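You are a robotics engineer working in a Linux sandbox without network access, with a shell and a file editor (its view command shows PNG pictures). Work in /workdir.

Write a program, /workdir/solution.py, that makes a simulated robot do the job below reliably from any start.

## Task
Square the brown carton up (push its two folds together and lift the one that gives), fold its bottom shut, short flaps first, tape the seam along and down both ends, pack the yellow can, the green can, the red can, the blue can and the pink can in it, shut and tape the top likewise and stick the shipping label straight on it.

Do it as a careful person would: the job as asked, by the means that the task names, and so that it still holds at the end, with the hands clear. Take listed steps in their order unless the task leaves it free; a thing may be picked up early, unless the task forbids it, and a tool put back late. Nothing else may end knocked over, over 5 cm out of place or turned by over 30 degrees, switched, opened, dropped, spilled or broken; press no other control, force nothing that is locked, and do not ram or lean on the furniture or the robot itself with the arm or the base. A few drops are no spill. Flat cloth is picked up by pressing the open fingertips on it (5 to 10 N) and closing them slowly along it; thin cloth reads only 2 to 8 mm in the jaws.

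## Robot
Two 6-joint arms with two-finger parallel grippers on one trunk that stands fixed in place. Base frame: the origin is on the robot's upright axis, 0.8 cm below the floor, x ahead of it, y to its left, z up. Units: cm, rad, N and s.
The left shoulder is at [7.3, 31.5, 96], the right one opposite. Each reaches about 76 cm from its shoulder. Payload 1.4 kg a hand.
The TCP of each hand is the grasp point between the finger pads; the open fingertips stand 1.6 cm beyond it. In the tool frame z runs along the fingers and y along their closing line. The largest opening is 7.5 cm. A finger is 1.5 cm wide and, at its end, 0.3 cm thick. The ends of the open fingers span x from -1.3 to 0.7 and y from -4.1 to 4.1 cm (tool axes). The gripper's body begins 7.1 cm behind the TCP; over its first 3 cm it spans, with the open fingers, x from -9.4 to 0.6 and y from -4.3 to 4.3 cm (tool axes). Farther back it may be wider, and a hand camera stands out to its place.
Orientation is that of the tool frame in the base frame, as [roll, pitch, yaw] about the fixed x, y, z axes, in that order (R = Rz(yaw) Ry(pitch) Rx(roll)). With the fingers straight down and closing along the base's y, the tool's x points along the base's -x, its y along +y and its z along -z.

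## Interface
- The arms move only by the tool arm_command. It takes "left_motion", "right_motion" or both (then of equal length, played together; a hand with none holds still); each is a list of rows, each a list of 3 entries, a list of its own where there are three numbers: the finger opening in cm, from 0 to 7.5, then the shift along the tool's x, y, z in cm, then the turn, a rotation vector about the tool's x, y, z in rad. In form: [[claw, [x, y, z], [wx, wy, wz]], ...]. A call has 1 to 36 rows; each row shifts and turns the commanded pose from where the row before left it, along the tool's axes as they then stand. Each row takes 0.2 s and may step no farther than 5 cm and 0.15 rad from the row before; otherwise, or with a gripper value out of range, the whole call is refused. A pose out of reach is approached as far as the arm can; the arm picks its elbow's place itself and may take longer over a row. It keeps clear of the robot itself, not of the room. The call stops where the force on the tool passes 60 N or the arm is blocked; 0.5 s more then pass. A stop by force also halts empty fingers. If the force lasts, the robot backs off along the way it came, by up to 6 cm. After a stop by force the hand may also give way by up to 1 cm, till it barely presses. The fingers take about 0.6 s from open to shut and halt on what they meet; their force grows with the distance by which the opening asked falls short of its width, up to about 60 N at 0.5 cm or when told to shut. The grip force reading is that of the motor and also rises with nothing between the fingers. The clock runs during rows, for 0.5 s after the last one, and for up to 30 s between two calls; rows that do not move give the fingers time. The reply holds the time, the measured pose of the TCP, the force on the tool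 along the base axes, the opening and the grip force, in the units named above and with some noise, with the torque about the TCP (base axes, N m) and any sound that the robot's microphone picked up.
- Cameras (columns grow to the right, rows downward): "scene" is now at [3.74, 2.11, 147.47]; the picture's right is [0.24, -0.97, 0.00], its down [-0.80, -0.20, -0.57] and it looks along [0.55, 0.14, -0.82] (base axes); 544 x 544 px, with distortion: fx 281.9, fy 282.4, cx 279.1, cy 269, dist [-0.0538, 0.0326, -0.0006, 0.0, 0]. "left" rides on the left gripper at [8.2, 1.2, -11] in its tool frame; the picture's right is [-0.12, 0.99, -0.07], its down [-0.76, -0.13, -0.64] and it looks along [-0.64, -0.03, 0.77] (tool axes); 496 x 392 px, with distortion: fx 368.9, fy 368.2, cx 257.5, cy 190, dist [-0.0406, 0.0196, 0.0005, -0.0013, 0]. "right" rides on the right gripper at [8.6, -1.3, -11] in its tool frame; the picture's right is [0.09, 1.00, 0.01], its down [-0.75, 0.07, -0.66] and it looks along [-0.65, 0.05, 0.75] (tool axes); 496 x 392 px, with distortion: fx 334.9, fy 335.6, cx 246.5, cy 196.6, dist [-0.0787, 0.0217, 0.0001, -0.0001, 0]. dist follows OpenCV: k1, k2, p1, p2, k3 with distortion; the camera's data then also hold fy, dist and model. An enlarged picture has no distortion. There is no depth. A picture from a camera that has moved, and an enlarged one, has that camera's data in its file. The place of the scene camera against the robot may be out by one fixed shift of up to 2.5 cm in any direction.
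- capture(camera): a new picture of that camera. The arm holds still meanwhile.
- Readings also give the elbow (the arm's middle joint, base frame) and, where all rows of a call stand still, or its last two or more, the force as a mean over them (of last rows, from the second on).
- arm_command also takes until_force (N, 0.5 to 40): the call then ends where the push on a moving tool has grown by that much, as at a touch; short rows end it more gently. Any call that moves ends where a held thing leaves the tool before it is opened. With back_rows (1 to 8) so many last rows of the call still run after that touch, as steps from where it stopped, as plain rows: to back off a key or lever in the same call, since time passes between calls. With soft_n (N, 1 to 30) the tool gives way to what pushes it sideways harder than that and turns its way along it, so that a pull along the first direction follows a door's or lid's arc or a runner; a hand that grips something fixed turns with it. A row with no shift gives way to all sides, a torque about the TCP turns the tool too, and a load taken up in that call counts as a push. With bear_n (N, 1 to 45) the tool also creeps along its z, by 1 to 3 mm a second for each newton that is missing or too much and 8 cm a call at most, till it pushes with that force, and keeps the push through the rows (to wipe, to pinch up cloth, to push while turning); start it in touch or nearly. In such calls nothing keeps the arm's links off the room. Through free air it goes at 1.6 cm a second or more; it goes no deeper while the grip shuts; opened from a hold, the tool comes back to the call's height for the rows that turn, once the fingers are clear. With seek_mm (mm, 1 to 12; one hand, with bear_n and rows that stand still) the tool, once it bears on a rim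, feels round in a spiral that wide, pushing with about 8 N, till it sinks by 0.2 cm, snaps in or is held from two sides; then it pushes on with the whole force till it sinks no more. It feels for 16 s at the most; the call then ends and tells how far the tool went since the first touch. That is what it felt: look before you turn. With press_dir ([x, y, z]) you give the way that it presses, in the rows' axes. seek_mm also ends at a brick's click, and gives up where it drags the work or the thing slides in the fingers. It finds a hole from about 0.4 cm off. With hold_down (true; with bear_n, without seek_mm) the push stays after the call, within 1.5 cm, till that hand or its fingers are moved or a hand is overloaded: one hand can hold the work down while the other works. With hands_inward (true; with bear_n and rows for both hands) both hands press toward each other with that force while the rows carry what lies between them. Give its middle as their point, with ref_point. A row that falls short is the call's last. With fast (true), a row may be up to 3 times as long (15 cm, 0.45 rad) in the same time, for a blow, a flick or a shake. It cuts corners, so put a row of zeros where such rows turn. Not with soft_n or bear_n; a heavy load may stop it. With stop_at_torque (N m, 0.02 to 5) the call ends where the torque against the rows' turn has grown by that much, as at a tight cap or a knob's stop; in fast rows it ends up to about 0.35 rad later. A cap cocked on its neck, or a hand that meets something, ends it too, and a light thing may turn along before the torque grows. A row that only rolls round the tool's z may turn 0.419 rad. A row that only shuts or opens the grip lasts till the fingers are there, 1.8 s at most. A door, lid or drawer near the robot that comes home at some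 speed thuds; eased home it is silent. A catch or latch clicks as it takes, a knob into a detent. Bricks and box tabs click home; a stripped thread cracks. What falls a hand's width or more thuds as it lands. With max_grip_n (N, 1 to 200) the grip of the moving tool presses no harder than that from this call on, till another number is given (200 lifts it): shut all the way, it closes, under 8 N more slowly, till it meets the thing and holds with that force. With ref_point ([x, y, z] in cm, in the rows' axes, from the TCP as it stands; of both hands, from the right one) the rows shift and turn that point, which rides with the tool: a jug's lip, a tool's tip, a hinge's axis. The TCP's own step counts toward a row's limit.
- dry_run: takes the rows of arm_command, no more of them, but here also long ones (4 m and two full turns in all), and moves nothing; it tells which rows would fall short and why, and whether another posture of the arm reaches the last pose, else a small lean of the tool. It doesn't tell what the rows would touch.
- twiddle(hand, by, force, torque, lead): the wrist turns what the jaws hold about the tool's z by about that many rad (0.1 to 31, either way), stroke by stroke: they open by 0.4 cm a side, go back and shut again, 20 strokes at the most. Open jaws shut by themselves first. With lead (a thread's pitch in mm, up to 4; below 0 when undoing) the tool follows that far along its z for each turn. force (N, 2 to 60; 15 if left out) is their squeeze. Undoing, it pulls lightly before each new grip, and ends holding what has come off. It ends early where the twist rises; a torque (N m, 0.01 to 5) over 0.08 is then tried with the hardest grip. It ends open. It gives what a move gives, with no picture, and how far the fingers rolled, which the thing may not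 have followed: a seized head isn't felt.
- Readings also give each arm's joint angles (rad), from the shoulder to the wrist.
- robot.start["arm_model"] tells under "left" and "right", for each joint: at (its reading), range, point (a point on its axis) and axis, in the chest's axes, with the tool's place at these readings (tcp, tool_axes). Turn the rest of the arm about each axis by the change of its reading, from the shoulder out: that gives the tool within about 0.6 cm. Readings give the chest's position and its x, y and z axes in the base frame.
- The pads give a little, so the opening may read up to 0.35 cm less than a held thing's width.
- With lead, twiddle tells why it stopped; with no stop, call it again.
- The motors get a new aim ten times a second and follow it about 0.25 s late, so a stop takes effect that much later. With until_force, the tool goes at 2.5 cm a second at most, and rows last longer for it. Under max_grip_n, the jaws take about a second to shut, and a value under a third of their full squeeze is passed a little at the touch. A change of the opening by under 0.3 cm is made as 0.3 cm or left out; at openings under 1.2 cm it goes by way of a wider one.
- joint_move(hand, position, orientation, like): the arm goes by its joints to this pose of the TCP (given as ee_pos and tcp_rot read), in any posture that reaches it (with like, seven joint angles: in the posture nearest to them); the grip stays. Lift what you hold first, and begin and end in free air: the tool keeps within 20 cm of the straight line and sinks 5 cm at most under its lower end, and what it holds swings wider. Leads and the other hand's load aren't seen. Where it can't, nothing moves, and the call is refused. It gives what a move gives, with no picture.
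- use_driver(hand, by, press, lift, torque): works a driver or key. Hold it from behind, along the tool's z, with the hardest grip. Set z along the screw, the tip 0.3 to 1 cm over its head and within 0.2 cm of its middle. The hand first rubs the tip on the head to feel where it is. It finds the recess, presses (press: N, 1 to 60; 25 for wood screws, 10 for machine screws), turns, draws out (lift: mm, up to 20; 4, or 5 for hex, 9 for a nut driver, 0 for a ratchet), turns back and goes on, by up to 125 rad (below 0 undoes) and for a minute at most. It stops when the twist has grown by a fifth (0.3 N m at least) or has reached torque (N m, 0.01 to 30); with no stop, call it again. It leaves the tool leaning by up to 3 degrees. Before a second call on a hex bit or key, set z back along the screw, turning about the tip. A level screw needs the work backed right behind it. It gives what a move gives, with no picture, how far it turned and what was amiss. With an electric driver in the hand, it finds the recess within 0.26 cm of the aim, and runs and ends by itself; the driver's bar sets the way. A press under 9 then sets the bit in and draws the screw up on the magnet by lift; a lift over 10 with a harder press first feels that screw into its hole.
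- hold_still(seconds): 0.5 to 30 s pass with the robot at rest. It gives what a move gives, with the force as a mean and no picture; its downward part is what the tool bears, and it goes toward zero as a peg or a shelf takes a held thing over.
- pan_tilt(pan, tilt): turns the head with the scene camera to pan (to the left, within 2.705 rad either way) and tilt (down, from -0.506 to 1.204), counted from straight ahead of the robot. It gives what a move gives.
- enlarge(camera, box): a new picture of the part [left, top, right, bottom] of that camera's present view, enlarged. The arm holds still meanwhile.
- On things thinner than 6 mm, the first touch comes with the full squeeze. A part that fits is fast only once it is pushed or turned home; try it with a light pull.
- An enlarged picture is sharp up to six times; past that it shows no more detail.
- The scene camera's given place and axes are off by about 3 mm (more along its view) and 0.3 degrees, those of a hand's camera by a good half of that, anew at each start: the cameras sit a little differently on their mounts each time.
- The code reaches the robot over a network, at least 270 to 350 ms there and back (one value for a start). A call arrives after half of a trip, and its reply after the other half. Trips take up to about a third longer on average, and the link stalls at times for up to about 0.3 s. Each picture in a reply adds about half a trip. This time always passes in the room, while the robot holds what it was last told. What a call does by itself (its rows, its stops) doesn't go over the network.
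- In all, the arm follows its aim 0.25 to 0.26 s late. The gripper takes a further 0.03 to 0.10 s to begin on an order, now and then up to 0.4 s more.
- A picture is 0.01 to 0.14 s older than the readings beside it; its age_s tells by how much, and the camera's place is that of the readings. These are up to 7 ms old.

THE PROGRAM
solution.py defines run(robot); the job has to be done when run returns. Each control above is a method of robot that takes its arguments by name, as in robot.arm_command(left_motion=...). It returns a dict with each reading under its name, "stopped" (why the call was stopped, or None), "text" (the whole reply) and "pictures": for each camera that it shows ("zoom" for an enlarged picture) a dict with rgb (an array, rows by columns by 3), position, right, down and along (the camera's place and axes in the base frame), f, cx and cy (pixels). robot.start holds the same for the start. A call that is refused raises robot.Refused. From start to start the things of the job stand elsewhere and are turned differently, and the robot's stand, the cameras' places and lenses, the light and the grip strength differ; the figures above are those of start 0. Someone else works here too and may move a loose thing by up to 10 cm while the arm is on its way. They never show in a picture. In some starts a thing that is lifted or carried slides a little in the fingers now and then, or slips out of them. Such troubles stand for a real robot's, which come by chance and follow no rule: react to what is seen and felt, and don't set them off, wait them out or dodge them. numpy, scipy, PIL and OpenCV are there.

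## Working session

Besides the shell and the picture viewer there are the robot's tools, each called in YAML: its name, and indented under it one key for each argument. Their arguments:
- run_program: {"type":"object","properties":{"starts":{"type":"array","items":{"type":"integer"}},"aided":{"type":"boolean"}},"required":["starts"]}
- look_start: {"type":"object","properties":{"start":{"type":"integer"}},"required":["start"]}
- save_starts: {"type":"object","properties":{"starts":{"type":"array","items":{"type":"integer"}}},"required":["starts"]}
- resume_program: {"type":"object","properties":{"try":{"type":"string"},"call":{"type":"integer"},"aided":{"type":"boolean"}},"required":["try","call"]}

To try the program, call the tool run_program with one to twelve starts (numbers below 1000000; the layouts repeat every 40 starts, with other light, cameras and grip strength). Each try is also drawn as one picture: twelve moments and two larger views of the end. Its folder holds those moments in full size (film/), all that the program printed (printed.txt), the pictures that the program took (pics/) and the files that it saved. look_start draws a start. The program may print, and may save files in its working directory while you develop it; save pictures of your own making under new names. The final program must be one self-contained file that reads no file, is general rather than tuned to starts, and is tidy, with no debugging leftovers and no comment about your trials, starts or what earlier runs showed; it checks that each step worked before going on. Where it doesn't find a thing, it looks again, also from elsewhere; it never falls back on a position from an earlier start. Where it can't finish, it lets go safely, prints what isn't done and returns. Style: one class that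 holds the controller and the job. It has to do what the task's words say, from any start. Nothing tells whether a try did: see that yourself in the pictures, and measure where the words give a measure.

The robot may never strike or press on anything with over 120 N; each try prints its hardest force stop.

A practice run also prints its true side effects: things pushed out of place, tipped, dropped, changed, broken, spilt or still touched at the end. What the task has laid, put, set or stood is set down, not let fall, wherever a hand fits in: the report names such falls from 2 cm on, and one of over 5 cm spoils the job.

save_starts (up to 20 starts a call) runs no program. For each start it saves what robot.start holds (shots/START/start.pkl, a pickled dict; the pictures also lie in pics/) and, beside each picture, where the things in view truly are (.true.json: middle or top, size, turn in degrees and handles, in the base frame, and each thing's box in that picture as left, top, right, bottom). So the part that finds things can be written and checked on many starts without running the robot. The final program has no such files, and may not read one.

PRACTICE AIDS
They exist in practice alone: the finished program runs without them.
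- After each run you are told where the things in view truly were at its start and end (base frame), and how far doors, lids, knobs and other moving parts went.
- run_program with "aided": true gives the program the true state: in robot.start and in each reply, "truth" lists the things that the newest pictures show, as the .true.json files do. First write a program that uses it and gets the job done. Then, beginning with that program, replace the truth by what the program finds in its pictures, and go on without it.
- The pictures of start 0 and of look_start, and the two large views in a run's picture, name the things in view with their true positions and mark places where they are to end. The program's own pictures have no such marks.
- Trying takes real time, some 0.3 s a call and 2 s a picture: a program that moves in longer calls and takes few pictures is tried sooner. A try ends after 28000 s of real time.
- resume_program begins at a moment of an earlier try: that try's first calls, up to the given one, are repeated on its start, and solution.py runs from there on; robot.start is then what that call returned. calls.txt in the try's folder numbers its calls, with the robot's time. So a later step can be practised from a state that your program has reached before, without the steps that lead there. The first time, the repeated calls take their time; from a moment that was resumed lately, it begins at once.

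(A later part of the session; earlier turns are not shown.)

```bash
cd /workdir && cat src/40_cans.py
```

```text
    # ------------------------------------------------------------------ cans

    def can_at(self, spot, axis):
        """The pose of a can that stands or lies on the table with its middle over a spot."""
        level = self.table + np.interp(axis[2], (0, 1), (self.can_radius, self.can_height / 2))
        return vec(*spot[:2], level) + axis * self.can_height / 2, frame(axis, Z + X / 100)

    def note_can(self, colour, pose):
        half = vec(self.can_radius, self.can_radius, self.can_height / 2)
        self.cans[colour], self.obstacles[colour] = pose, (pose[0] - pose[1] @ (half * Z), pose[1], half)

    @staticmethod
    def at_can(heading, tilt, opening=7.5):
        """The aim (can frame) with the finger pads just below the shoulder."""
        axes = downward(rad(heading), tilt)
        return -(2.1 + abs(tilt) / 50) * Z - axes[:, 2], axes, opening, NIL

    @staticmethod
    def before_can(aim):
        """The aim from which the hand's camera sees the can that it is about to grip."""
        return changed(aim, aim[1] @ vec(3, 0, -6) + 1.5 * Z)

    def can_grasp(self, hand, colour, pose, tilts, lift=3):
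        """The best tilt and aim for a can in a pose, or None."""
        choice = []
        for tilt, heading in product(tilts, range(0, 360, 10)):
            aim = placed(pose, self.at_can(heading, tilt))
            askew, margin = abs(aim[1][2, 1]), self.margin(hand, aim, changed(aim, lift * Z))
            if askew < 0.6 and margin > 0.1:
                gap = min(self.gaps(self.balls_at(hand, aim, self.before_can(aim)), colour).values())
                if gap > -0.3:
                    choice.append((min(gap, 1.5) + 3 * min(margin, 0.5) - abs(tilt - 15) / 40 - 4 * askew, tilt, aim))
        return max(choice, key=lambda entry: entry[0])[1:] if choice else None

    def see_can_from(self, hand, colour):
        """Gives how far the can is from where it was thought to be. A level view tells little of its distance."""
        (top, axes), ahead = self.cans[colour], self.aim[hand][1][:, 2] * LEVEL
        self.see_can(colour, hand)
        shift = self.cans[colour][0] - top
        if norm(shift) > 4:
            self.see_can(colour, 'scene')
        else:
            self.note_can(colour, (top + shift - ahead * (shift @ ahead), axes))
        return self.cans[colour][0] - top

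    def go_to_can(self, hand, colour, tilt):
        """Takes the hand before a can, following it if it has been moved, and gives the aim for gripping it."""
        for _ in range(4):
            pose = self.cans[colour]
            grasp = self.can_grasp(hand, colour, pose, [tilt], 12) or self.can_grasp(hand, colour, pose, [tilt], 0)
            if grasp is None:
                raise RuntimeError(f'the {colour} can is out of reach')
            self.travel(hand, self.before_can(grasp[1]))
            shift = self.see_can_from(hand, colour) if stands(pose) else NIL
            if norm(shift) < 1.5:
                self.travel(hand, self.before_can(changed(grasp[1], shift)))
                return changed(grasp[1], shift)
        del self.obstacles[colour]
        raise RuntimeError(f'the {colour} can is not where it seemed to be')

    def take_can(self, hand, colour, tilt):
        """Grips a can and gives the aim in which it was gripped."""
        aim = self.go_to_can(hand, colour, tilt)
        top, middle = ((pose[0] - aim[0]) @ aim[1] for pose in (self.cans[colour], self.obstacles.pop(colour)))
        self.move(**{hand: [changed(aim, 4.5 * Z), aim]})
        self.grip(0, hand)
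        self.show('gripped', [hand])  #DEV
        if abs(self.opening(hand) - 2 * self.can_radius) > 0.8:
            raise RuntimeError(f'the fingers missed the {colour} can')
        axis = np.linspace(top, 2 * middle - top, 5)
        self.held[hand] = {'name': f'{colour} can', 'from': aim, 'middle': middle, 'tip': axis[4], 'weight': 2,
                           'balls': np.c_[axis[1:4], [self.can_radius + 0.4] * 3]}
        return aim

    def set_can_down(self, hand, colour, aim, opening):
        self.move(step=0.8, **{hand: [changed(aim, 1.2 * Z, 0), changed(aim, -0.1 * Z, 0, -2 * Z)]})
        middle = aim[0] + aim[1] @ self.held[hand]['middle']
        self.note_can(colour, self.can_at(middle, unit(middle - self.tip(hand, aim))))
        self.held[hand] = None
        self.move(dwell=3, **{hand: changed(aim, opening=opening)})

    def free_spots(self, colour, zone, reach):
        """Free spots for a can outside a zone of balls, the handiest first, and whether the way to each is free."""
        here = self.obstacles[colour][0] * LEVEL
        spots = np.array([(x, y, 0) for x in range(22, 68, 2) for y in range(-16, 70, 2)
                          if (y > 20 or x > 60) and self.inside_table((x, y)) > 6])
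        boxes = [box for name, box in self.obstacles.items() if name not in (colour, 'table')]
        ways = np.linspace(here, spots, 25) + (self.table + 2.5) * Z
        room = np.min([box_gap(ways, box) for box in boxes], axis=0) - self.can_radius
        free, allowed = room.min(0) > np.minimum(room[0], 1) - 0.1, (room[-1] > 2) & (norm(spots - here, axis=1) > 3)
        for height in (1, 5, 9) if zone else ():
            gaps = norm(spots[:, None] + (self.table + height) * Z - zone[0], axis=-1) - zone[1]
            allowed &= gaps.min(1) > self.can_radius + 2.5
        cost = (norm(spots - here, axis=1) + 25 * ~free + 10 * np.maximum(4.5 - room[-1], 0)
                + 2 * np.maximum(norm(spots - ARMS['left'][1] * LEVEL, axis=1) - reach, 0))
        return [(spots[i], free[i]) for i in np.argsort(cost) if allowed[i]]

    def shift_can(self, colour, zone=None):
        """Stands a can on a free spot outside a zone of balls, if possible where it can be gripped for packing.

        Else it is brought nearer to the left arm; a lying one is turned so that it can be stood up next.
        """
        def tilts_at(hand, pose, tilts):
            return [tilt for tilt in tilts if self.can_grasp(hand, colour, pose, [tilt])]

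        lying = turn(2, rad(vec(180, 150, 210, 120, 240, 90, 270))) @ X
        for hand, reach, axes, next_tilts in (('left', 44, [Z], SLOTS[colour][3:4]), ('left', 60, [Z], (15, 45, 55)),
                                              ('right', 62, [Z], (45, 55)), ('left', 34, lying, (55, -55)),
                                              ('left', 34, -lying, (90, -90))):
            tilts = tilts_at(hand, self.cans[colour], CAN_TILTS)
            for (spot, way_free), axis in product(self.free_spots(colour, zone, reach) if tilts else (), axes):
                goal = self.can_at(spot, axis)
                grasp = self.can_grasp(hand, colour, self.cans[colour], tilts_at(hand, goal, tilts))
                if grasp and tilts_at('left', goal, next_tilts):
                    return self.carry_can(hand, colour, grasp[0], goal, way_free)
        raise RuntimeError(f'there is no free spot for the {colour} can')

    def carry_can(self, hand, colour, tilt, goal, way_free):
        """Takes a can to a pose; one that stays upright goes just above the table where the way is free."""
        pose = self.cans[colour]
        start, end = self.take_can(hand, colour, tilt), self.can_grasp(hand, colour, goal, [tilt])[1]
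        postures = np.linspace(*(inverse(self.arm[hand], *aim[:2])[0] for aim in (start, end)), 9)
        way = [(p + 1.8 * Z, downward(yaw_of(forward(self.arm[hand], q)), tilt), 0, NIL)
               for p, q in zip(np.linspace(start[0], end[0], 9), postures)]
        if way_free and stands(pose) and stands(goal) and apart(self.cans[colour], pose) < 1 \
                and self.margin(hand, *way) > 0.05 and min(self.gaps(self.balls_at(hand, start, *way)).values()) > -0.3:
            self.move(step=2.5, **{hand: way})
        else:
            self.nudge(hand, 11 * Z)
            self.travel(hand, changed(end, 11 * Z, 0))
        self.set_can_down(hand, colour, end, 7.5)
        self.nudge(hand, 7 * Z)
        if hand == 'right':
            self.park(hand)

    def pack_can(self, colour):
        def over_slot(rise, opening=0):
            """High up, the arm does not reach with its fingers straight down, so that the can goes in aslant."""
            high, leant = np.interp(rise, (10, 20), (0, 1)), turn(0, -rad(lean))
            top = vec(x, y, 2 * BOARD - HEIGHT + self.can_radius * np.sin(rad(lean))) + leant @ Z * self.can_height
            slant = turn(1, -high * rad(max(20 - tilt, 0))) @ leant
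            return placed((top * vec(1 - high / 2, 1 - high, 1) + rise * Z, slant), self.at_can(heading, tilt, opening))

        x, y, heading, tilt, lean = SLOTS[colour]
        for _ in range(4):
            if not (stands(self.cans[colour]) and self.can_grasp('left', colour, self.cans[colour], [tilt], 12)):
                self.shift_can(colour)
        self.take_can('left', colour, tilt)
        loose = self.opening('left') + 0.9
        self.nudge('left', 11 * Z, 2.5)
        self.approach(left=lambda: over_slot(20.5))
        self.picture('left')  #DEV
        self.move(self.carton, left=[over_slot(rise) for rise in (20, 10)], step=2)
        self.move(self.carton, left=over_slot(2), step=1)
        self.snap('in', self.carton[0]); self.show('in', ['left'])  #DEV
        self.expect(f'the {colour} can does not go into the carton', 'left', within=3.5)
        self.set_can_down('left', colour, placed(self.carton, over_slot(0)), loose)
        del self.obstacles[colour]
        self.show('set', ['left'])  #DEV
        self.move(self.carton, left=[over_slot(rise, loose) for rise in (1, 2, 3, 10, 15)], step=2)
        self.packed.append(colour)
```

```bash
cd /workdir && cat src/90_run.py; cat tools/lg.sh
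```

```text
    # ------------------------------------------------------------------ the job

    def on_bench(self, x, y, yaw):
        """A pose of the standing carton, near the place of work."""
        return vec(self.bench[0] + x, self.bench[1] + y, self.carton[0][2]), turn(2, rad(yaw))

    def let_go(self):
        """Eases off, puts back what the hands carry, and takes them out of the way."""
        with suppress(RuntimeError):
            self.move(**{hand: (*self.pose(hand), self.aim[hand][2], NIL) for hand in HANDS})
        hands = sorted(HANDS, key=lambda hand: -self.tip(hand)[2])
        for hand in hands:
            with suppress(RuntimeError):
                self.grip(0 if self.held[hand] else np.clip(self.opening(hand) + 1.5, 3, 7.5), hand)
                self.nudge(hand, np.clip(self.table + 29 - self.tip(hand)[2], 0, 12) * Z)
            self.take_over(hand, self.aim[hand][2], True)
        for hand in hands:
            name = self.held[hand]['name'] if self.held[hand] else ''
            if name == 'tape gun':
                self.put_gun_down(self.gun)
            elif name.endswith('can'):
                self.travel(hand, changed(self.held[hand]['from'], 11 * Z, 0))
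                self.set_can_down(hand, name.split()[0], self.held[hand]['from'], 7.5)
                self.nudge(hand, 7 * Z)
            self.park(hand)

    def attempt(self, step, *arguments, tries=3):
        """Runs a step; where it fails, lets go, looks at everything again and begins the step anew."""
        for left in range(tries)[::-1]:
            try:
                self.save(step.__name__ + ' ' + ' '.join(a for a in arguments if isinstance(a, str)))  #DEV
                return step(*arguments)
            except RuntimeError as trouble:
                self.log('TROUBLE', trouble)  #DEV
                if not left:
                    raise
                print(f'Trying again: {trouble}.')
            self.let_go()
            self.see_flaps()
            for colour in SLOTS:
                if colour not in self.packed and colour not in self.obstacles:
                    self.see_can(colour, None, any_lean=True)

    def lay_carton_open(self):
        if self.shear < 5:
            self.make_room()
        self.save('room')  #DEV
        self.open_carton()

    def square_up(self):
        self.attempt(self.lay_carton_open, tries=7)
        self.attempt(self.stand_carton_up)
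        self.attempt(self.true_carton_up)

    def fold_bottom_long_flaps(self):
        self.turn_carton(self.on_bench(-0.5, -1, -16))
        self.fold_first_bottom_long_flap()
        self.fold_last_long_flap()

    def shut_bottom(self):
        self.attempt(self.fold_bottom_short_flaps)
        self.attempt(self.fold_bottom_long_flaps)

    def tape(self):
        self.take_gun()
        self.see_gun_in_hand()
        self.hold_flaps_shut()
        self.tape_seam()
        self.put_gun_down(self.gun)

    def pack_cans(self):
        self.attempt(self.turn_carton, self.on_bench(-3, 9, -18))
        self.park('right')
        for colour in SLOTS:
            self.attempt(self.pack_can, colour, tries=4)

    def shut_top(self):
        if self.flaps[2] < CREASED:
            self.slide_carton(self.on_bench(-2, 5.5, 7))
            self.splay_long_flaps()
            self.save('splayed')  #DEV
            self.fold_top_short_flaps()
            self.save('shorts')  #DEV
            self.fold_first_top_long_flap()
            self.save('long')  #DEV
        self.slide_carton(self.on_bench(0.5, 0, -16))
        self.fold_last_long_flap()

    def stick_label(self):
        self.attempt(self.lay_label)
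        self.attempt(self.press_label, tries=2)

    def steps(self):
        def attempts(step):
            return lambda: self.attempt(step)

        return {'measuring the arms': self.calibrate, 'finding the things': self.survey,
                'squaring the carton up': self.square_up, 'folding its bottom shut': self.shut_bottom,
                'taping the bottom': attempts(self.tape), 'turning the carton over': attempts(self.turn_carton_over),
                'packing the cans': self.pack_cans, 'folding the top shut': attempts(self.shut_top),
                'taping the top': attempts(self.tape), 'putting the tape gun back': attempts(self.put_gun_back),
                'sticking the label on': self.stick_label}

    def work(self):
        steps = self.steps()
        try:
            for name in list(steps):
                steps[name]()
                del steps[name]
            print('The carton is packed, taped and labelled.')
        except (RuntimeError, self.robot.Refused) as trouble:
            print(f'Stopped: {trouble}. Not done: {", ".join(steps)}.')
            self.log('FAILED |', trouble)  #DEV
            with suppress(RuntimeError, self.robot.Refused):
                self.let_go()


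def run(robot):
    CartonPacker(robot).work()
#!/bin/bash
# lg.sh run start from [to] : compact log between call numbers
awk -v a=${3:-0} -v b=${4:-9999} '{n=substr($1,2)+0} n>=a&&n<=b' /workdir/runs/$(printf %03d $((10#$1)))_start$2/log.txt | grep -v -e TRUE -e tips | sed -E "s/np.float64\(([-0-9]*\.[0-9]{2})[0-9e-]*\)/\1/g; s/  +/ /g; s/\[ /[/g; s/ \]/]/g; s/\.([] ])/\1/g; s/\('[a-z]', .*//; s/FAILED.*\| (self[^|]*\|)?[^|]*\|/FAILED/; s/CHECKPOINT/CP/" | cut -c1-${W:-170}
```

```bash
cd /workdir; for s in 254 257 258 259; do echo == $s; grep -n -E "TROUBLE|FAILED|CHECKPOINT|left the tool|thud" runs/107_start$s/log.txt | tail -12 | cut -c1-200; done
```

```text
== 254
170:[353] CHECKPOINT pack_can green t 720.6
178:[368] CHECKPOINT pack_can red t 749.6
180:[373] STOP stopped in row 5 (left hand): the held thing left the tool; the commanded pose is now the measured one
181:[373] TROUBLE the red can slipped out of the hand
190:[387] CHECKPOINT pack_can red t 777.4
191:[387] TROUBLE there is no free spot for the red can
196:[398] CHECKPOINT pack_can red t 791.9
197:[398] TROUBLE there is no free spot for the red can
202:[409] CHECKPOINT pack_can red t 804.6
203:[409] TROUBLE there is no free spot for the red can
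204:[409] FAILED | there is no free spot for the red can
205:[417] CHECKPOINT end t 817.5
== 257
137:[292] CHECKPOINT pack_can yellow t 603.5
140:[298] STOP stopped in row 5 (left hand): the held thing left the tool; the commanded pose is now the measured one
141:[298] TROUBLE the yellow can slipped out of the hand
155:[314] CHECKPOINT pack_can yellow t 631.4
157:[319] STOP stopped in row 8 (left hand): the held thing left the tool; the commanded pose is now the measured one
158:[319] TROUBLE the yellow can slipped out of the hand
172:[335] CHECKPOINT pack_can yellow t 665.7
173:[335] TROUBLE there is no free spot for the yellow can
182:[347] CHECKPOINT pack_can yellow t 683.8
183:[347] TROUBLE there is no free spot for the yellow can
184:[347] FAILED | there is no free spot for the yellow can
185:[354] CHECKPOINT end t 698.4
== 258
71:[160] CHECKPOINT true_carton_up  t 293.1
75:[171] CHECKPOINT fold_bottom_short_flaps  t 317.7
87:[198] CHECKPOINT fold_bottom_long_flaps  t 385.7
103:[229] CHECKPOINT tape  t 449.0
134:[276] CHECKPOINT turn_carton_over  t 562.8
142:[290] CHECKPOINT turn_carton  t 604.8
145:[299] CHECKPOINT pack_can yellow t 628.1
148:[306] STOP stopped in row 5 (left hand): the held thing left the tool; the commanded pose is now the measured one
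149:[306] TEXT heard: thud
150:[306] TROUBLE the yellow can slipped out of the hand
168:[335] FAILED | the yellow can is not to be seen
169:[342] CHECKPOINT end t 696.6
== 259
185:[403] CHECKPOINT splayed t 847.3
199:[423] CHECKPOINT shorts t 891.8
207:[434] CHECKPOINT long t 917.5
218:[453] CHECKPOINT tape  t 968.9
220:[458] STOP stopped in row 8 (right hand): the held thing left the tool; the commanded pose is now the measured one
221:[458] TROUBLE the tape gun slipped out of the hand
231:[472] CHECKPOINT tape  t 1002.4
235:[478] TROUBLE a move failed: out of reach
243:[490] CHECKPOINT tape  t 1033.9
245:[492] TROUBLE a move failed: out of reach
246:[492] FAILED | a move failed: out of reach
248:[500] CHECKPOINT end t 1060.3
```

```bash
cd /workdir && cat src/10_motion.py
```

```text
    # ------------------------------------------------------------------ readings

    def call(self, name, **arguments):
        reply = getattr(self.robot, name)(**arguments)
        self.reading.update(reply)
        self.sounds += ''.join(sound + ' ' for sound in re.findall(r'\b(rip|snap)\b', reply['text']))
        return reply

    def opening(self, hand):
        return self.reading[hand + '_opening']

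    def read_pose(self, hand):
        return (vec(*self.reading[hand + '_ee_pos']),
                Rotation.from_euler('xyz', self.reading[hand + '_tcp_rot']).as_matrix())

    def joint_error(self, hand, q):
        """What the joints' readings lack: zero errors, sag and play."""
        neck, axes = links(ARMS[hand], q)[3]
        lever = jacobian(ARMS[hand], q, neck + axes @ vec(1, 0, 6))[2]
        return self.joint_offset[hand] - JOINT_SAG * lever - JOINT_PLAY * self.last_way[hand]

    def joints(self, hand):
        q = inverse(ARMS[hand], *self.read_pose(hand))[0]
        return q + self.joint_error(hand, q)

    def pose(self, hand):
        return forward(self.arm[hand], self.joints(hand))

    def tip(self, hand, pose=None):
        """The point that works: between the fingertips, or on the thing held."""
        p, axes = (pose or self.pose(hand))[:2]
        return p + axes @ (self.held[hand]['tip'] if self.held[hand] else FINGERTIP)

    def lag(self, hand):
        """Where the working point is, seen from where it is meant to be."""
        return self.tip(hand) - self.tip(hand, self.aim[hand])

    def push(self, hand):
        """The force that the working point exerts, from the give of the soft joints."""
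        q, trust = self.joints(hand), 1 / vec(0.4, 1.2, 0.8, 0.1, 0.1, 0.1)
        torque = JOINT_STIFFNESS * (self.posture[hand] - q)
        lever = jacobian(self.arm[hand], q, self.tip(hand)) * trust
        return self.aim[hand][3] + np.linalg.lstsq(lever.T, torque * trust, rcond=None)[0]

    # ------------------------------------------------------------------ motion

    def take_over(self, hand, opening, reset=False):
        """Goes on from where the hand is. The robot does so after a stop; else it has to be reset."""
        self.commanded[hand] = self.read_pose(hand)
        if reset:
            with suppress(self.robot.Refused):
                self.call('joint_move', hand=hand, position=self.reading[hand + '_ee_pos'],
                          orientation=self.reading[hand + '_tcp_rot'])
        self.posture[hand] = self.joints(hand)
        self.aim[hand] = (*self.pose(hand), float(np.clip(opening, 0, 7.5)), NIL)

    def within_reach(self, hand, aim):
        """The aim, leant a little about its working point if the arm would hardly reach it otherwise."""
        def leant(spin):
            return tip + rotation(spin) @ (aim[0] - tip), rotation(spin) @ aim[1], *aim[2:]

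        tip, lean = self.tip(hand, aim), NIL
        for _ in range(6):
            margin = self.margin(hand, leant(lean))
            if margin > 0.09:
                break
            slope = vec(*[self.margin(hand, leant(lean + 0.01 * axis)) - margin for axis in EYE]) / 0.01
            lean = lean + slope * (0.1 - margin) / (slope @ slope + 1e-6)
            lean = lean / max(norm(lean) / 0.4, 1)
        self.leant = max(getattr(self, 'leant', 0), deg(norm(lean)))  #DEV
        return leant(lean)

    def lead(self, hand, aim):
        """The pose to command so that the soft joints reach the aim against friction, load and force."""
        p, axes, _, force = self.within_reach(hand, aim)
        q = np.clip(inverse(self.arm[hand], p, axes)[0], JOINT_LOW, JOINT_HIGH)
        friction = vec(4.5, 0.39 * norm((p - axes @ WRIST_TO_TCP - ARMS[hand][1])[:2]), 10, 8, 7, 7) / 1000
        self.last_way[hand] = np.clip(self.last_way[hand] + 2 * (q - self.posture[hand]) / friction, -1, 1)
        self.posture[hand], self.aim[hand] = q, aim
        torque = force @ jacobian(self.arm[hand], q, self.tip(hand, aim))
        if self.held[hand]:
            torque += self.held[hand]['weight'] * jacobian(self.arm[hand], q, p + axes @ self.held[hand]['middle'])[2]
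        q = q - self.joint_error(hand, q) + friction * self.last_way[hand] + torque / JOINT_STIFFNESS
        q[2] = max(q[2], 0.3)
        return forward(ARMS[hand], np.clip(q, JOINT_LOW + 0.02, JOINT_HIGH - 0.02))

    def rows_for(self, aims):
        """Rows of arm_command that take the hands on to their next aims."""
        steps = {}
        for hand, aim in aims.items():
            p, axes = self.commanded[hand]
            self.commanded[hand] = new = self.lead(hand, aim)
            steps[hand] = (float(aim[2]), (new[0] - p) @ axes, rotvec_of(axes.T @ new[1]))
        n = 1 + int(max(max(norm(shift) / 4.9, norm(spin) / 0.148) for _, shift, spin in steps.values()))
        return [{hand: [opening, (shift @ rotation(spin * i / n) / n).tolist(), (spin / n).tolist()]
                 for hand, (opening, shift, spin) in steps.items()} for i in range(n)]

    def play(self, paths):
        """Runs lists of closely spaced aims, one list a hand."""
        aims = [dict(zip(paths, step)) for step in zip(*paths.values())]
        rows, done = [], 0
        while rows or done < len(aims):
            while done < len(aims) and len(rows) < 36:
                rows += [(done, row) for row in self.rows_for(aims[done])]
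                done += 1
            batch, rows = rows[:36], rows[36:]
            reply = self.call('arm_command', **{h + '_motion': [row[h] for _, row in batch] for h in paths})
            trouble = reply['stopped'] or ('out of reach' if 'out of reach' in reply['text'] else None)
            if trouble:
                loss = re.search(r'row (\d+) \((\w+) hand\): the held thing left', trouble)
                for hand in paths:
                    self.take_over(hand, batch[0][1][hand][0], not loss)
                if not loss:
                    raise RuntimeError(f'a move failed: {trouble}')
                if self.held[loss[2]]:
                    name, self.held[loss[2]] = self.held[loss[2]]['name'], None
                    raise RuntimeError(f'the {name} slipped out of the hand')
                rows, done = [], min(batch[min(int(loss[1]), len(batch)) - 1][0] + 1, len(aims) - 1)

    def move(self, pose=(NIL, EYE), step=1.5, spin=0.1, dwell=0, **ways):
        """Straight moves of left and right through an aim or a list of them, given in the frame of a pose.

        Step and spin are the most for a row; dwell is a number of rows at rest after the move.
        """
        ways = {hand: [self.aim[hand]] + [placed(pose, aim) for aim in (way if isinstance(way, list) else [way])]
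                for hand, way in ways.items()}
        paths = {hand: [] for hand in ways}
        for k in range(1, max(map(len, ways.values()))):
            legs = {hand: (way[min(k, len(way)) - 1], way[min(k, len(way) - 1)]) for hand, way in ways.items()}
            n = 1 + int(max(max(norm(b[0] - a[0]) / step, norm(rotvec_of(a[1].T @ b[1])) / spin,
                                norm(b[3] - a[3]) / 3) for a, b in legs.values()) - 1e-6)
            for hand, (a, b) in legs.items():
                paths[hand] += [(*between(a, b, t), b[2], a[3] + (b[3] - a[3]) * t) for t in np.arange(1, n + 1) / n]
        self.play({hand: path + path[-1:] * dwell for hand, path in paths.items()})

    def move_both(self, pose, aim_of, waypoints, **options):
        """Both hands through aim_of(hand, *waypoint)."""
        self.move(pose, **{hand: [aim_of(hand, *w) for w in waypoints] for hand in HANDS}, **options)

    def expect(self, trouble, *hands, within=2.2):
        """Fails if something has kept a hand from its aim."""
        self.log('expect', trouble, *[self.lag(hand).round(1) for hand in hands])  #DEV
        if any(norm(self.lag(hand)) > within for hand in hands):
            self.snap('trouble', self.carton[0])  #DEV
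            raise RuntimeError(trouble)

    def catch_up(self):
        """Leads both hands on along the table by as much as they trail, till they are where they were meant to be."""
        goals = {hand: self.tip(hand, self.aim[hand]) for hand in HANDS}
        for _ in range(3):
            short = {hand: (goals[hand] - self.tip(hand)) * LEVEL for hand in HANDS}
            self.log('short', *[v.round(1) for v in short.values()])  #DEV
            if max(map(norm, short.values())) < 0.8:
                break
            self.move(step=0.7, **{hand: changed(aim, short[hand], force=aim[3]) for hand, aim in self.aim.items()})

    def nudge(self, hand, shift, step=1.5):
        self.move(step=step, **{hand: changed(self.aim[hand], shift)})

    def grip(self, opening, *hands):
        self.move(dwell=2, **{hand: changed(self.aim[hand], opening=opening) for hand in hands})

    def margin(self, hand, *aims):
        """How far the joints stay from their limits in all of the aims."""
        return min(inverse(self.arm[hand], *aim[:2])[1] for aim in aims)

    def balls_at(self, hand, *aims):
        """Middles and radii of balls that cover the arm in all of the aims."""
        postures = np.array([inverse(self.arm[hand], *aim[:2])[0] for aim in aims])
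        points, radii = arm_balls(self.arm[hand], postures, hand_balls(aims[0][2]))
        return points.reshape(-1, 3), np.tile(radii, len(aims))

    def gaps(self, balls, *ignored):
        """The gap between some balls and each obstacle."""
        return {name: (box_gap(balls[0], box) - balls[1]).min()
                for name, box in [*self.obstacles.items(), *enumerate(TRUNK)] if name not in ignored}

    def clearance(self, hand, postures, opening):
        """Least gap from the arm and its load to the other arm, the trunk and the obstacles.

        The wrist also has to stay ahead of the shoulder, or the arm would swing round.
        """
        def balls(h, w):
            return np.vstack([hand_balls(w)] + ([self.held[h]['balls']] if self.held[h] else []))

        other, postures = OTHER[hand], np.atleast_2d(postures)
        (shoulder, upper), _, _, (neck, _), _ = links(self.arm[hand], postures)
        points, radii = arm_balls(self.arm[hand], postures, balls(hand, opening))
        others, their_radii = arm_balls(self.arm[other], self.posture[other][None], balls(other, self.aim[other][2]))
        gap = (norm(points[:, :, None] - others[0], axis=-1) - their_radii).min(-1) - 1
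        for box in TRUNK + list(self.obstacles.values()):
            gap = np.minimum(gap, box_gap(points, box))
        return np.minimum((gap - radii).min(1), np.cross(neck - shoulder, upper[:, :, 1])[:, 2] - 6)

    def route(self, hand, start, goal, opening):
        """Postures that lead from start to goal round the obstacles."""
        def distance(a, b):
            return norm((a - b) * JOINT_LEVER, axis=-1)

        def free(a, b):
            q = np.linspace(a, b, int(distance(a, b) / 2) + 2)
            needed = np.minimum(ends[0] + 0.15 * distance(q, start), ends[1] + 0.15 * distance(q, goal)) - 0.2
            return (self.clearance(hand, q, opening) > np.minimum(2.5, needed)).all()

        ends = self.clearance(hand, [start, goal], opening)
        if free(start, goal):
            return [start, goal]
        random = np.random.default_rng(int(self.reading['t']))
        trees, found = ([[start]], [[goal]]), []
        for i in range(2000):
            q = start + (goal - start) * random.uniform(-0.1, 1.1)
            q = q + random.normal(size=6) * random.uniform(2, 12 + i / 40) / JOINT_LEVER
            q = np.clip(q, JOINT_LOW + vec(0.1, 0.1, 0.5, 0.1, 0.1, 0.1), JOINT_HIGH - 0.1)
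            if self.clearance(hand, q, opening)[0] < 2.5:
                continue
            grown = []
            for tree in trees:
                for path in tree[:1] + sorted(tree[1:], key=lambda branch: distance(branch[-1], q))[:1]:
                    if free(path[-1], q):
                        tree.append(path + [q])
                        grown.append(tree[-1])
                        break
            if len(grown) == 2:
                found.append(np.array(grown[0] + grown[1][-2::-1]))
            if found and i > 80:
                return min(found, key=lambda way: distance(way[1:], way[:-1]).sum())
        raise RuntimeError(f'the {hand} arm finds no free way')

    def travel(self, hand, aim, pose=(NIL, EYE)):
        """Goes through free air to an aim; the fingers change their opening half way."""
        goal, margin = inverse(self.arm[hand], *self.within_reach(hand, placed(pose, aim))[:2])
        if margin < 0:
            raise RuntimeError(f'the {hand} arm does not reach')
        before = self.aim[hand][2]
        way = self.route(hand, self.posture[hand], goal, max(aim[2], before))
        poses = []
        for a, b in zip(way, way[1:]):
            p, axes = forward(self.arm[hand], np.linspace(a, b, 21))
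            spins = rotvec_of(axes[:-1].transpose(0, 2, 1) @ axes[1:])
            n = 1 + int(20 * max(norm(np.diff(p, axis=0), axis=1).max() / 4.3, norm(spins, axis=1).max() / 0.13))
            poses += zip(*forward(self.arm[hand], np.linspace(a, b, n + 1)[1:]))
        self.play({hand: [(*pose, before if i < len(poses) // 2 else aim[2], NIL) for i, pose in enumerate(poses)]})

    def park(self, *hands):
        for hand in hands:
            if norm(self.posture[hand] - PARKED) > 0.1:
                self.travel(hand, (*forward(self.arm[hand], PARKED), 0 if self.held[hand] else 7.5, NIL))
```

```bash
cd /workdir && cat src/30_eyes.py src/constants.py
```

```text
    # ------------------------------------------------------------------ finding things

    def shades(self, picture):
        """The picture against the table's colour, and its hue, saturation and brightness."""
        white = self.white
        if picture['camera'] != 'scene':
            pixels = picture['rgb'][:240:4, ::4].reshape(-1, 3)
            pale = pixels.min(1) > 0.7 * np.maximum(pixels.max(1), np.percentile(pixels, 60))
            white = np.median(pixels[pale] if pale.any() else pixels, axis=0)
        shade = cv2.GaussianBlur(np.float32(picture['rgb'] / (white + 1)), (0, 0), 1)
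        tints = cv2.cvtColor(shade, cv2.COLOR_RGB2HSV)
        tints[..., 0] = (tints[..., 0] + 90) % 360 - 90
        return shade, tints

    def unhidden(self, picture, boxes):
        """1 where the picture shows neither the arms nor any of the boxes, else 0; at half the picture's size."""
        mask = np.float32(drawn(picture, [(corners(box), None) for box in boxes]) == 0)
        for hand in HANDS:
            load = [self.held[hand]['balls']] if self.held[hand] and picture['camera'] != hand else []
            balls = np.vstack([hand_balls(self.opening(hand)), *load])
            points, radii = arm_balls(self.arm[hand], self.joints(hand)[None], balls)
            for point, radius in zip(points[0], radii):
                depth = (point - picture['position']) @ picture['axes'][:, 2]
                if depth > max(2 * radius, 0.6 * norm(point - picture['position'])):
                    cv2.circle(mask, np.int32(project(picture, point) / 2),
                               int(picture['focus'][0] * radius / depth / 2), 0, -1)
        return mask

    def match(self, picture, shape, guesses, reach, steps, hiding=()):
        """Fits the numbers of shape(numbers, eye) to a picture by looks and edges, within reach of one of the guesses.

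        Numbers with large steps are scanned. What the picture does not tell stays as guessed.
        Also gives how far it bears out the parts that have the shape's first look.
        """
        def total(values, mask):
            return cv2.mean(values, mask)[0] * cv2.countNonZero(mask)

        def regions(x):
            parts = shape(x, picture['position'])
            canvas = drawn(picture, parts)
            tables = [np.uint8([0] + [part[1] == look for part in parts] + [0] * (255 - len(parts))) for look in signs]
            return canvas, [(sign, cv2.LUT(canvas, table)) for sign, table in zip(signs.values(), tables)]

        def score(x):
            canvas, areas = regions(x)
            edges = (total(slopes[0], cv2.absdiff(canvas[1:], canvas[:-1]))
                     + total(slopes[1], cv2.absdiff(canvas[:, 1:], canvas[:, :-1])))
            return sum(total(*area) for area in areas) / density ** 2 + 0.4 * edges / density

        def best_near(guess, *spread):
            return max(around(guess, *spread), key=lambda x: score(x) - norm(x[:2] - guess[:2]))

        (shade, tints), clear = (image[::2, ::2] for image in self.shades(picture)), self.unhidden(picture, hiding)
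        looks = dict.fromkeys(look for _, look in shape(guesses[0], picture['position']) if look)
        signs = {look: likeness(tints, look) * clear for look in looks}
        slopes = [np.minimum(4 * norm(np.diff(np.log(shade + 0.2), axis=k), axis=2), 1) for k in (0, 1)]
        slopes = [(s - np.median(s)) * clear[:len(s), :s.shape[1]] for s in slopes]
        slopes = [cv2.GaussianBlur(s, (0, 0), 0.8) + cv2.GaussianBlur(s, (0, 0), 4) for s in slopes]
        density = picture['focus'][0] / norm(guesses[0][:3] - picture['position']) / 2
        start = max((best_near(best_near(guess, reach, 2.5), 2, 0.5) for guess in guesses), key=score)
        for step in 2 * [*steps[steps.max(1) > 20]]:
            start = best_near(max((start + step * t for t in np.linspace(-3, 3, 43)), key=score), 1, 0.5)
        steps = steps[steps.any(1)]
        best = start + climb(lambda amounts: score(start + amounts @ steps) - abs(amounts).sum(), len(steps)) @ steps
        sign, mask = regions(best)[1][0]
        self.last_match = picture, regions(best)[0], clear, score(best)  #DEV
        return best, total(np.maximum(sign, 0), mask) / (1 + total(np.maximum(abs(sign), 0.2), mask))

    def views(self):
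        """Pictures of the table: from the head with the free hands out of the way, then from their cameras."""
        free = [hand for hand in HANDS if not self.held[hand] and not self.aim[hand][3].any()]
        self.park(*free)
        yield self.picture()
        for hand in free:
            for swing in (-0.5, 0.1, 0.7):
                self.travel(hand, (*forward(self.arm[hand], vec(swing, 0.4, 1, 1.45, 1.57, 0)), 7.5, NIL))
                yield self.picture(hand)
            self.park(hand)

    def spots(self, picture, look, height, size):
        """Places at a height where patches of a look and of about a radius show against the table, the best first."""
        signs = picture | {'rgb': np.maximum(likeness(self.shades(picture)[1], look), 0)}
        view = plan_view(signs, vec(55, 0, self.table), EYE, (50, 85), 2)
        view *= cv2.fillConvexPoly(0 * view, np.int32(2 * (self.table_outline - vec(5, -85))), 1)
        view = cv2.GaussianBlur(view, (0, 0), size) - cv2.GaussianBlur(view, (0, 0), 3 * size)
        peaks = np.argwhere((view == cv2.dilate(view, np.ones((15, 15)))) & (view > 0.02))
        return [on_level(picture, project(picture, vec(5 + column / 2, row / 2 - 85, self.table)), height)
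                for row, column in sorted(peaks, key=lambda peak: -view[tuple(peak)])]

    def spill(self, picture, parts, look):
        """How much of the rim round a shape has a look."""
        inside = np.uint8(drawn(picture, parts) > 0)
        rim = cv2.dilate(inside, np.ones((25, 25))) - inside
        return cv2.mean(np.maximum(likeness(self.shades(picture)[1][::2, ::2], look), 0), rim)[0]

    def locate(self, name, look, shape, guesses, steps, camera):
        """The numbers (place, yaw, more) of a thing's shape.

        It is looked for round the first guess, if a camera is named; then all over the table, in all the guesses.
        """
        def extent(x):
            points = np.vstack([part[0] for part in shape(x, NIL)])
            return points.mean(0), norm(points - points.mean(0), axis=1).max()

        def fitted(picture, starts, reach):
            """What is nearer is left out, and so is the gun, whose colours are those of the carton and of a can."""
            far = norm(starts[0][:3] - picture['position'])
            hiding = [box for key, box in others.items() if key in GUN_PARTS or norm(box[0] - picture['position']) < far]
            return self.match(picture, shape, starts, reach, steps, hiding)

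        def found_at(spot, view):
            picture = self.picture(at=spot, half=size + 5) if view['camera'] == 'scene' else view
            x, borne_out = fitted(picture, [np.r_[x[:3] + spot - extent(x)[0], x[3:]] for x in guesses], 7.5)
            self.seen(name, x, borne_out); self.log('spill', self.spill(picture, shape(x, picture['position']), look))  #DEV
            return x, borne_out - self.spill(picture, shape(x, picture['position']), look)

        others = {key: box for key, box in self.obstacles.items() if key.split()[0] not in name.split() + ['table']}
        middle, size = extent(guesses[0])
        if camera:
            picture = self.picture(camera, middle if camera == 'scene' else None, size + 4)
            numbers, share = fitted(picture, guesses[:1], 10)
            self.seen(name, numbers, share)  #DEV
            if share > {'card': 0.15, 'tape': 0.45, 'black': 0.45}.get(look, 0.22):
                return numbers
            if name == 'carton':
                raise RuntimeError('the carton is not where it was')
        self.log('SEARCH', name)  #DEV
        for view in self.views():
            spots = [spot for spot in self.spots(view, look, middle[2], size)
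                     if all(box_gap(vec(*spot[:2], box[0][2]), box) > 0 for box in others.values())]
            finds = [found_at(spot, view) for spot in spots[:3]]
            numbers, share = max(finds, key=lambda find: find[1], default=(None, 0))
            if share > 0.35:
                return numbers
        raise RuntimeError(f'the {name} is not to be seen')

    def see_carton(self, camera='scene', any_height=False, any_flaps=False):
        """Finds the carton's pose and shear, and gives the angles that its flaps seem to have."""
        def shape(x, eye):
            p, axes = pose_of(x)
            if not lying:
                return carton_shape((p, axes), p[2] - self.table, x[4], x[5:].clip(-15, 100), eye, bool(self.packed))
            rim = turn(1, -rad(x[4])) @ X * WIDTH / 2 + vec(0, -HEIGHT / 2, BOARD / 2)
            return carton_shape((p + axes @ rim, axes @ turn(0, np.pi / 2)), HEIGHT + FLAP, x[4], x[5:], eye)

        lying, loose = self.stance == 'lying', self.stance != 'upright' and self.flaps.max() < 45
        slack = [0 if lying else 35 if any_flaps else 8 * (10 < angle < 80) for angle in self.flaps]
        steps = np.diag([1, 1, 0, 0.06, (5 if loose else 1) * (self.shear > 5), *slack])
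        steps[2, :3] = 2 * any_height * unit(self.carton[0] + 7.5 * self.carton[1][:, 0] - self.overview['position'])
        guess = np.r_[self.carton[0], yaw_of(self.carton), self.shear, self.flaps]
        most = 75 if self.shear < 5 else 45
        numbers = self.locate('carton', 'card', shape, turned(guess, range(-most, most + 1, 15)), steps, camera)
        self.carton, self.shear = pose_of(numbers), max(numbers[4], 2)
        self.obstacles['carton'] = box_round(shape(np.r_[numbers[:5], self.flaps], NIL), self.carton[1])
        return numbers[5:].clip(-15, 100)

    def see_flaps(self):
        self.flaps = self.see_carton(None, any_flaps=True)
        self.see_carton()

    def see_can(self, colour, camera, any_size=False, any_lean=False):
        """Finds a can, and gives its radius and height."""
        def axis_of(x):
            return turn(2, x[3]) @ X if x[4] else Z

        def shape(x, eye):
            top, axes = self.can_at(x, axis_of(x))
            return can_shape((top + (x[6] - self.can_height) * Z, axes), x[5], x[6], colour, eye)

        top, axes = self.cans.get(colour) or self.can_at(NIL, Z)
        guess = np.r_[top - axes[:, 2] * self.can_height / 2, np.arctan2(axes[1, 2], axes[0, 2]), axes[2, 2] < 0.5,
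                      self.can_radius, self.can_height]
        steps = np.diag([2, 2, 0, 0.2 * any_lean, 0, 0.7 * any_size, 0])
        steps[2, (0, 1, 6)] = 3 * any_size * unit(top - self.overview['position'])
        upright, lying = (np.r_[guess[:4], lies, guess[5:]] for lies in (0, 1))
        guesses = [upright] + turned(lying, range(0, 360, 20)) if any_lean else [guess]
        numbers = self.locate(f'{colour} can', colour, shape, guesses, steps, camera)
        self.note_can(colour, self.can_at(numbers, axis_of(numbers)))
        return numbers[5:]

    def see_rigid(self, name, look, shape, pose, camera, spin):
        guesses = turned(np.r_[pose[0], yaw_of(pose)], range(0, 360, 15))
        steps = np.diag([1, 1, 0, spin])
        return pose_of(self.locate(name, look, lambda x, eye: shape(pose_of(x)), guesses, steps, camera))

    def see_gun(self, camera):
        self.gun = p, axes = self.see_rigid('tape gun', 'tape', gun_shape, self.gun, camera, 0.1)
        self.obstacles |= {part: (p + axes @ middle, axes, half) for part, (middle, half) in GUN_PARTS.items()}

    def see_label(self, camera='scene'):
        self.label = self.see_rigid('label on its feeder', 'black', label_shape, self.label, camera, 0.15)
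        self.obstacles['feeder'] = box_round(label_shape(self.label), self.label[1])

    def label_lies_at(self, pose, within):
        numbers, share = self.match(self.picture(at=pose[0], half=14), lambda x, eye: label_shape(pose_of(x))[1:],
                                    [np.r_[pose[0], yaw_of(pose)]], 0, np.diag([1, 1, 0, 0.15]))
        self.seen('label', numbers, share)  #DEV
        return share > 0.6 and apart(pose_of(numbers), pose) < within

    def find_table_outline(self):
        """The hull of the plain, table-coloured parts of the overview."""
        view = plan_view(self.overview, vec(55, 0, self.table), EYE, (40, 85), 2).astype(np.float32)
        shade = np.log((cv2.GaussianBlur(view, (0, 0), 1) + 10) / (self.white + 10))
        change = cv2.morphologyEx(shade, cv2.MORPH_GRADIENT, np.ones((3, 3))).max(2)
        plain = opened((change < 0.1) & (np.ptp(shade, axis=2) < 0.12) & (shade.mean(2) > -0.45), 5)
        parts = [pixels / 2 + vec(15, -85) for pixels in blobs(plain)]
        parts = [part for part in parts if (abs(part - vec(52, 0)) < vec(14, 40)).all(1).sum() > 20]
        self.table_outline = cv2.convexHull(np.vstack(parts).astype(np.float32))

    def inside_table(self, point):
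        return cv2.pointPolygonTest(self.table_outline, (float(point[0]), float(point[1])), True)

    def set_table(self, height):
        """Notes the table's height, with all that stands on it; the place of work keeps off its edge."""
        rise, self.table = (height - self.table) * Z, height
        self.carton, self.gun, self.label = ((p + rise, axes) for p, axes in (self.carton, self.gun, self.label))
        self.cans = {colour: (top + rise, axes) for colour, (top, axes) in self.cans.items()}
        self.obstacles['table'] = (vec(60, 0, height - 5), EYE, vec(45, 90, 5))
        self.find_table_outline()
        self.bench = vec(41 + np.clip(11 - self.inside_table((41, 3)), 0, 2.5), 0, height)

    def survey(self):
        """Finds all the things. The flat carton's size in the picture tells the table's height."""
        self.set_table(USUAL_TABLE)
        self.see_carton(None)
        self.see_carton(any_height=True)
        p, axes = self.carton
        self.carton = (vec(*p[:2], self.table), axes)
        self.set_table(p[2] + 0.85)
        self.see_carton()
        self.see_gun(None)
        self.see_label(None)
        for colour in SLOTS:
            self.see_can(colour, None)
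        sizes = [self.see_can(colour, 'scene', any_size=True) for colour in SLOTS]
        self.can_radius, self.can_height = np.median(sizes, axis=0) + 0.1
        for colour, (_, height) in zip(SLOTS, sizes):
            pixel = project(self.overview, vec(*self.cans[colour][0][:2], self.table + height))
            self.note_can(colour, (on_level(self.overview, pixel, self.table + self.can_height), EYE))

# Looks, against the colour of the table: least and most hue, saturation and brightness
LOOKS = {'card': ((8, 0.24, -1), (46, 2, 9)), 'tape': ((16, 0.5, -1), (42, 2, 9)),
         'yellow': ((37, 0.33, -1), (72, 2, 9)), 'green': ((90, 0.16, -1), (170, 2, 9)),
         'red': ((-14, 0.35, -1), (21, 2, 9)), 'blue': ((195, 0.2, -1), (255, 2, 9)),
         'pink': ((-65, 0.13, -1), (0, 0.6, 9)), 'black': ((-99, -1, -1), (999, 2, 0.7)),
         'white': ((-99, -1, 0.7), (999, 0.25, 9)), 'any': ((-99, -1, -1), (999, 2, 9))}
USUAL_TABLE = 74

# The carton. Its frame has x along the seam and lies in the middle of the upper rim; while the carton is
# flat or on its side, it lies on the table under the middle of the lower long wall.
LENGTH, WIDTH, HEIGHT, FLAP, BOARD = 21.2, 15.2, 11.1, 7.5, 0.37
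LEVER = 5.7  # from a flap's hinge to the finger that folds it
CREASED = 30  # the least angle at which a flap rests that has been folded
SPRINGING = (75, 60, 45, 30)  # the angles by which a finger follows a flap back up

# The cans. A can's frame lies in its top, with z along its axis.
# Their places in the carton: x and y, and the heading, tilt and lean that keep the hand off the flaps
SLOTS = {'yellow': (6.8, -3.6, 180, 44, 11), 'green': (-0.2, -3.6, 180, -3, 11), 'red': (-7, -3.6, 180, -3, 11),
         'blue': (3.9, 3.9, 90, 3, 0), 'pink': (-3.9, 3.9, 90, 3, 0)}
CAN_TILTS = (0, 15, 30, 45, 55, 63, 90, 110, 125, 135, -45, -55, -63, -90)  # of the fingers against a can's axis
# Radius and depth, as shares of a can's, of the rings between its pale and its painted bands
CAN_RINGS = vec((1, 0.9), (1, 0.84), (1, 0.81), (1, 0.635), (1, 0.235), (1, 0.17), (0.85, 0.04), (0.85, 0))

# The tape gun. Its frame lies in its middle, with x along the handle toward the roll.
GUN_ROLLER, GUN_ROLL, GUN_GRIP = vec(14.15, -5.05, 0), vec(3.4, 0.85, 0), vec(-6.2, -1.75, -0.7)
GUN_PARTS = {'gun handle': (vec(-9.05, -1.75, 0), vec(6.15, 1, 1.6)), 'gun roll': (GUN_ROLL, vec(5.1, 5.1, 2.9)),
             'gun nose': (vec(11.5, -3.5, 0), vec(3.8, 2.8, 2.9))}
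GUN_BALLS = np.array([(-14, -1.75, 0, 1.6), (-11, -1.75, 0, 1.6), (13, -4, 0, 3), (9.5, -3, 0, 3)]
                     + [(3.4 + 3 * np.cos(a), 0.85 + 3 * np.sin(a), 0, 3) for a in np.arange(6) * np.pi / 3])
# What is heard of a whole strip, with the carton's edges marked: tape rips off the roll, and snaps where it ends
WHOLE_STRIP = r'rip rip edge (rip ){6,}edge rip .*snap'

# The shipping label. Its frame lies in its middle, with x from the free end toward the feeder.
LABEL, FEEDER, FEEDER_MIDDLE = vec(11.4, 7.6, 0), vec(10.8, 11.8, 7.5), vec(2.95, 0, -3.75)
```

```bash
cd /workdir && W=200 tools/lg.sh 107 258 299 342; ls runs/107_start258 | head -50 | tr '\n' ' '; cat src/dev.py
```

```text
[299] see carton [37.8 9 85.1 -18 93 0 0 0 0] 0.97 T lt-1 rt1
[299] CP pack_can yellow t 628.1
[301] see yellow can [62.2 14.1 77.9 -90 0 2.67 8.54] 0.75 off [-1.1 0.6 0 0]
[304] gripped | l [62.6 14 78.3] lag [0.1 0.1 -0.4] F [0 -0 0] w 5.2
[306] STOP stopped in row 5 (left hand): the held thing left the tool; the commanded pose is now the measured one
[306] TEXT heard: thud
[306] TROUBLE the yellow can slipped out of the hand
[314] SEARCH carton
[316] see carton [38 9.1 85.1 -18 92 -3 2 -2 1] 0.98 T rt1
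[316] spill 0.01
[317] see carton [38 9.1 85.1 -18 92 -3 2 -2 1] 0.98 T rt1
[317] SEARCH yellow can
[319] see yellow can [70.5 4.3 79.8 190 1 2.67 8.54] 0.0 off [15.7 -4.2 0 0]
[319] spill 0.03
[320] see yellow can [81.4 -15.9 77.9 -90 0 2.67 8.54] 0.0 off [26.6 -24.4 0 0]
[320] spill 0.0
[321] see yellow can [84.7 7 77.9 -90 0 2.67 8.54] 0.0 off [29.9 -1.5 0 0]
[321] spill 0.0
[325] see yellow can [53.7 8.7 77.9 -90 0 2.67 8.54] 0.32 off [-1.1 0.2 0 0]
[325] spill 0.0
[332] see yellow can [52.2 8.1 79.8 170 1 2.67 8.54] 0.24 off [-2.6 -0.4 0 0]
[332] spill 0.0
[334] see yellow can [27.5 22 77.9 -90 0 2.67 8.54] 0.0 
[334] spill 0.01
[335] FAILED | the yellow can is not to be seen
[342] CP end t 696.6
calls.txt film film.png log.txt p004s.jpg p004s.pkl p005z.jpg p005z.pkl p007l.jpg p007l.pkl p009l.jpg p009l.pkl p011l.jpg p011l.pkl p013l.jpg p013l.pkl p015l.jpg p015l.pkl p017l.jpg p017l.pkl p019l.jpg p019l.pkl p021z.jpg p021z.pkl p023z.jpg p023z.pkl p025z.jpg p025z.pkl p027z.jpg p027z.pkl p029z.jpg p029z.pkl p031z.jpg p031z.pkl p033z.jpg p033z.pkl p035z.jpg p035z.pkl p037z.jpg p037z.pkl p039z.jpg p039z.pkl p042r.jpg p042r.pkl p044r.jpg p044r.pkl p046r.jpg p046r.pkl p048r.jpg p048r.pkl 
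import pickle, base64, json, traceback, time
np.set_printoptions(precision=2,suppress=True,linewidth=170)
def upgrade(s):
    for k,v in s.cans.items():
        if not isinstance(v,tuple):
            s.cans[k]=v,EYE
            s.can_height=v[2]-s.table if k not in getattr(s,'packed',[]) else v[2]-s.carton[0][2]+HEIGHT-2*BOARD
class Dev(CartonPacker):
    def __init__(s,robot,state=None):
        s.n=0; super().__init__(robot); s.__dict__.update(state or {}); upgrade(s)
        if state and 'overview' in state: s.overview['rgb']=cv2.imdecode(s.overview['rgb'],1)
    def log(s,*a):
        with open('log.txt','a') as f: print(f'[{s.n}]',*[round(float(v),2) if isinstance(v,float) else v for v in a],file=f)
    def dump(s,name,v): pickle.dump(v,open(name+'.pkl','wb'))
    def save(s,tag=''):
        s.dump(f'state_{s.n}',{k:v for k,v in s.__dict__.items() if k not in('robot','reading','misses','last_match')}|({'overview':s.overview|{'rgb':cv2.imencode('.jpg',s.overview['rgb'],[1,97])[1]}} if hasattr(s,'overview') else {})|{'reading':{k:v for k,v in s.reading.items() if k!='pictures'}}); s.log('CHECKPOINT',tag,'t',s.reading['t'])
    def call(s,name,**kw):
        s.n+=1; r=super().call(name,**kw)
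        if getattr(s,'leant',0)>8: s.log('LEANT',s.leant)
        s.leant=0
        if r.get('stopped'): s.log('STOP',r['stopped'])
        for l in r['text'].split('\n'):
            if l and not l.startswith(('t:','left_','right_','chest','head','left joints','right joints','stopped','taken','stops so far')) and 'times; it has' not in l and set(l[7:].split(', '))!={'rip'}: s.log('TEXT',l)
        if r.get('truth') and r.get('pictures'): json.dump(r['truth'],open(f'truth_{s.n:03d}.json','w'))
        return r
    def play(s,paths):
        n=getattr(s,'trace',0); L=len(next(iter(paths.values())))
        if not n or not any(a[3].any() for p in paths.values() for a in p): return super().play(paths)
        text=''
        for i in range(0,L,n):
            text+=super().play({h:p[i:i+n] for h,p in paths.items()}); s.show('tr',list(paths)); s.snap('tr',s.carton[0],20)
        return text
    def lead(s,h,aim):
        m=inverse(s.arm[h],*s.within_reach(h,aim)[:2])
        if m[1]<0 and getattr(s,'warned',0)!=s.n: s.warned=s.n; s.log('UNREACHABLE',h,aim[0],*m)
        return super().lead(h,aim)
    def picture(s,camera='scene',at=None,half=None):
        c=super().picture(camera,at,half); k=camera[0] if at is None else 'z'
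        cv2.imwrite(f'p{s.n:03d}{k}.jpg',c['rgb'][...,::-1],[1,97]); s.dump(f'p{s.n:03d}{k}',{a:b for a,b in c.items() if a!='rgb'}|{'q':{h:s.joints(h) for h in HANDS},'w':{h:s.opening(h) for h in HANDS},'state':{k:v for k,v in s.__dict__.items() if k not in('robot','reading','overview','misses','last_match')}})
        return c
    def show(s,tag='',hands=HANDS):
        s.log(tag,*[v for h in hands for v in ('|',h[0],s.tip(h).round(1),'lag',s.lag(h).round(1),'F',s.push(h).round(0),'w',s.opening(h))])
    def seen(s,name,x,share):
        T=s.truth(); t=T.get({'carton':'brown carton','tape gun':'red tape gun','label on its feeder':'shipping label','label':'shipping label'}.get(name,name)); e=''
        if t and name!='carton': e='off %s'%np.r_[x[:2]-t['centre'][:2],x[6]-t['size'][2] if 'can' in name else x[2]-t['centre'][2],t['tilt'] if 'can' in name else (deg(x[3])-t['yaw']+45)%90-45].round(1)
        elif t: e='T '+' '.join(''.join(w[:1] for w in k.split()[2:4])+'%.0f'%v['now'] for k,v in sorted(T.items()) if abs(v.get('now',0))>0.9 and k[-9:] not in ('back wall','ight wall') and (s.stance!='upright' or 'bottom' not in k))+(' tilt %d'%t['tilt'] if t['tilt']%90 else '')
        s.log('see',name,np.r_[x[:3].round(1),round(deg(x[3])),x[4:].round(0 if name=='carton' else 2)],round(share,2),e)
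    def truth(s): return {t['name']:t for t in s.reading.get('truth',[])}
    def tell(s,tag=''):
        T=s.truth(); b=T.get('brown carton'); i=T.get('brown carton inside')
        if T: s.log(tag,'TRUE',' '.join(''.join(w[:2] for w in k.split()[2:4])+'=%.0f'%t['now'] for k,t in sorted(T.items()) if abs(t.get('now',0))>0.9 and k[-9:] not in ('back wall','ight wall')),b and (b['centre'],b['yaw'],b['tilt']),i and i['top'])
    def snap(s,tag='',at=None,half=22):
        c=s.picture('scene',at,half); s.tell(tag); return c

def guarded(job):
    def run(robot):
        s=Dev(robot,STATE)
        try: job(s)
        except Exception: s.log('FAILED',' | '.join(l.strip() for l in traceback.format_exc().split('\n')[3:] if l.strip(' ~^') and 'File' not in l)[-700:])
        s.save('end')
    return run
```

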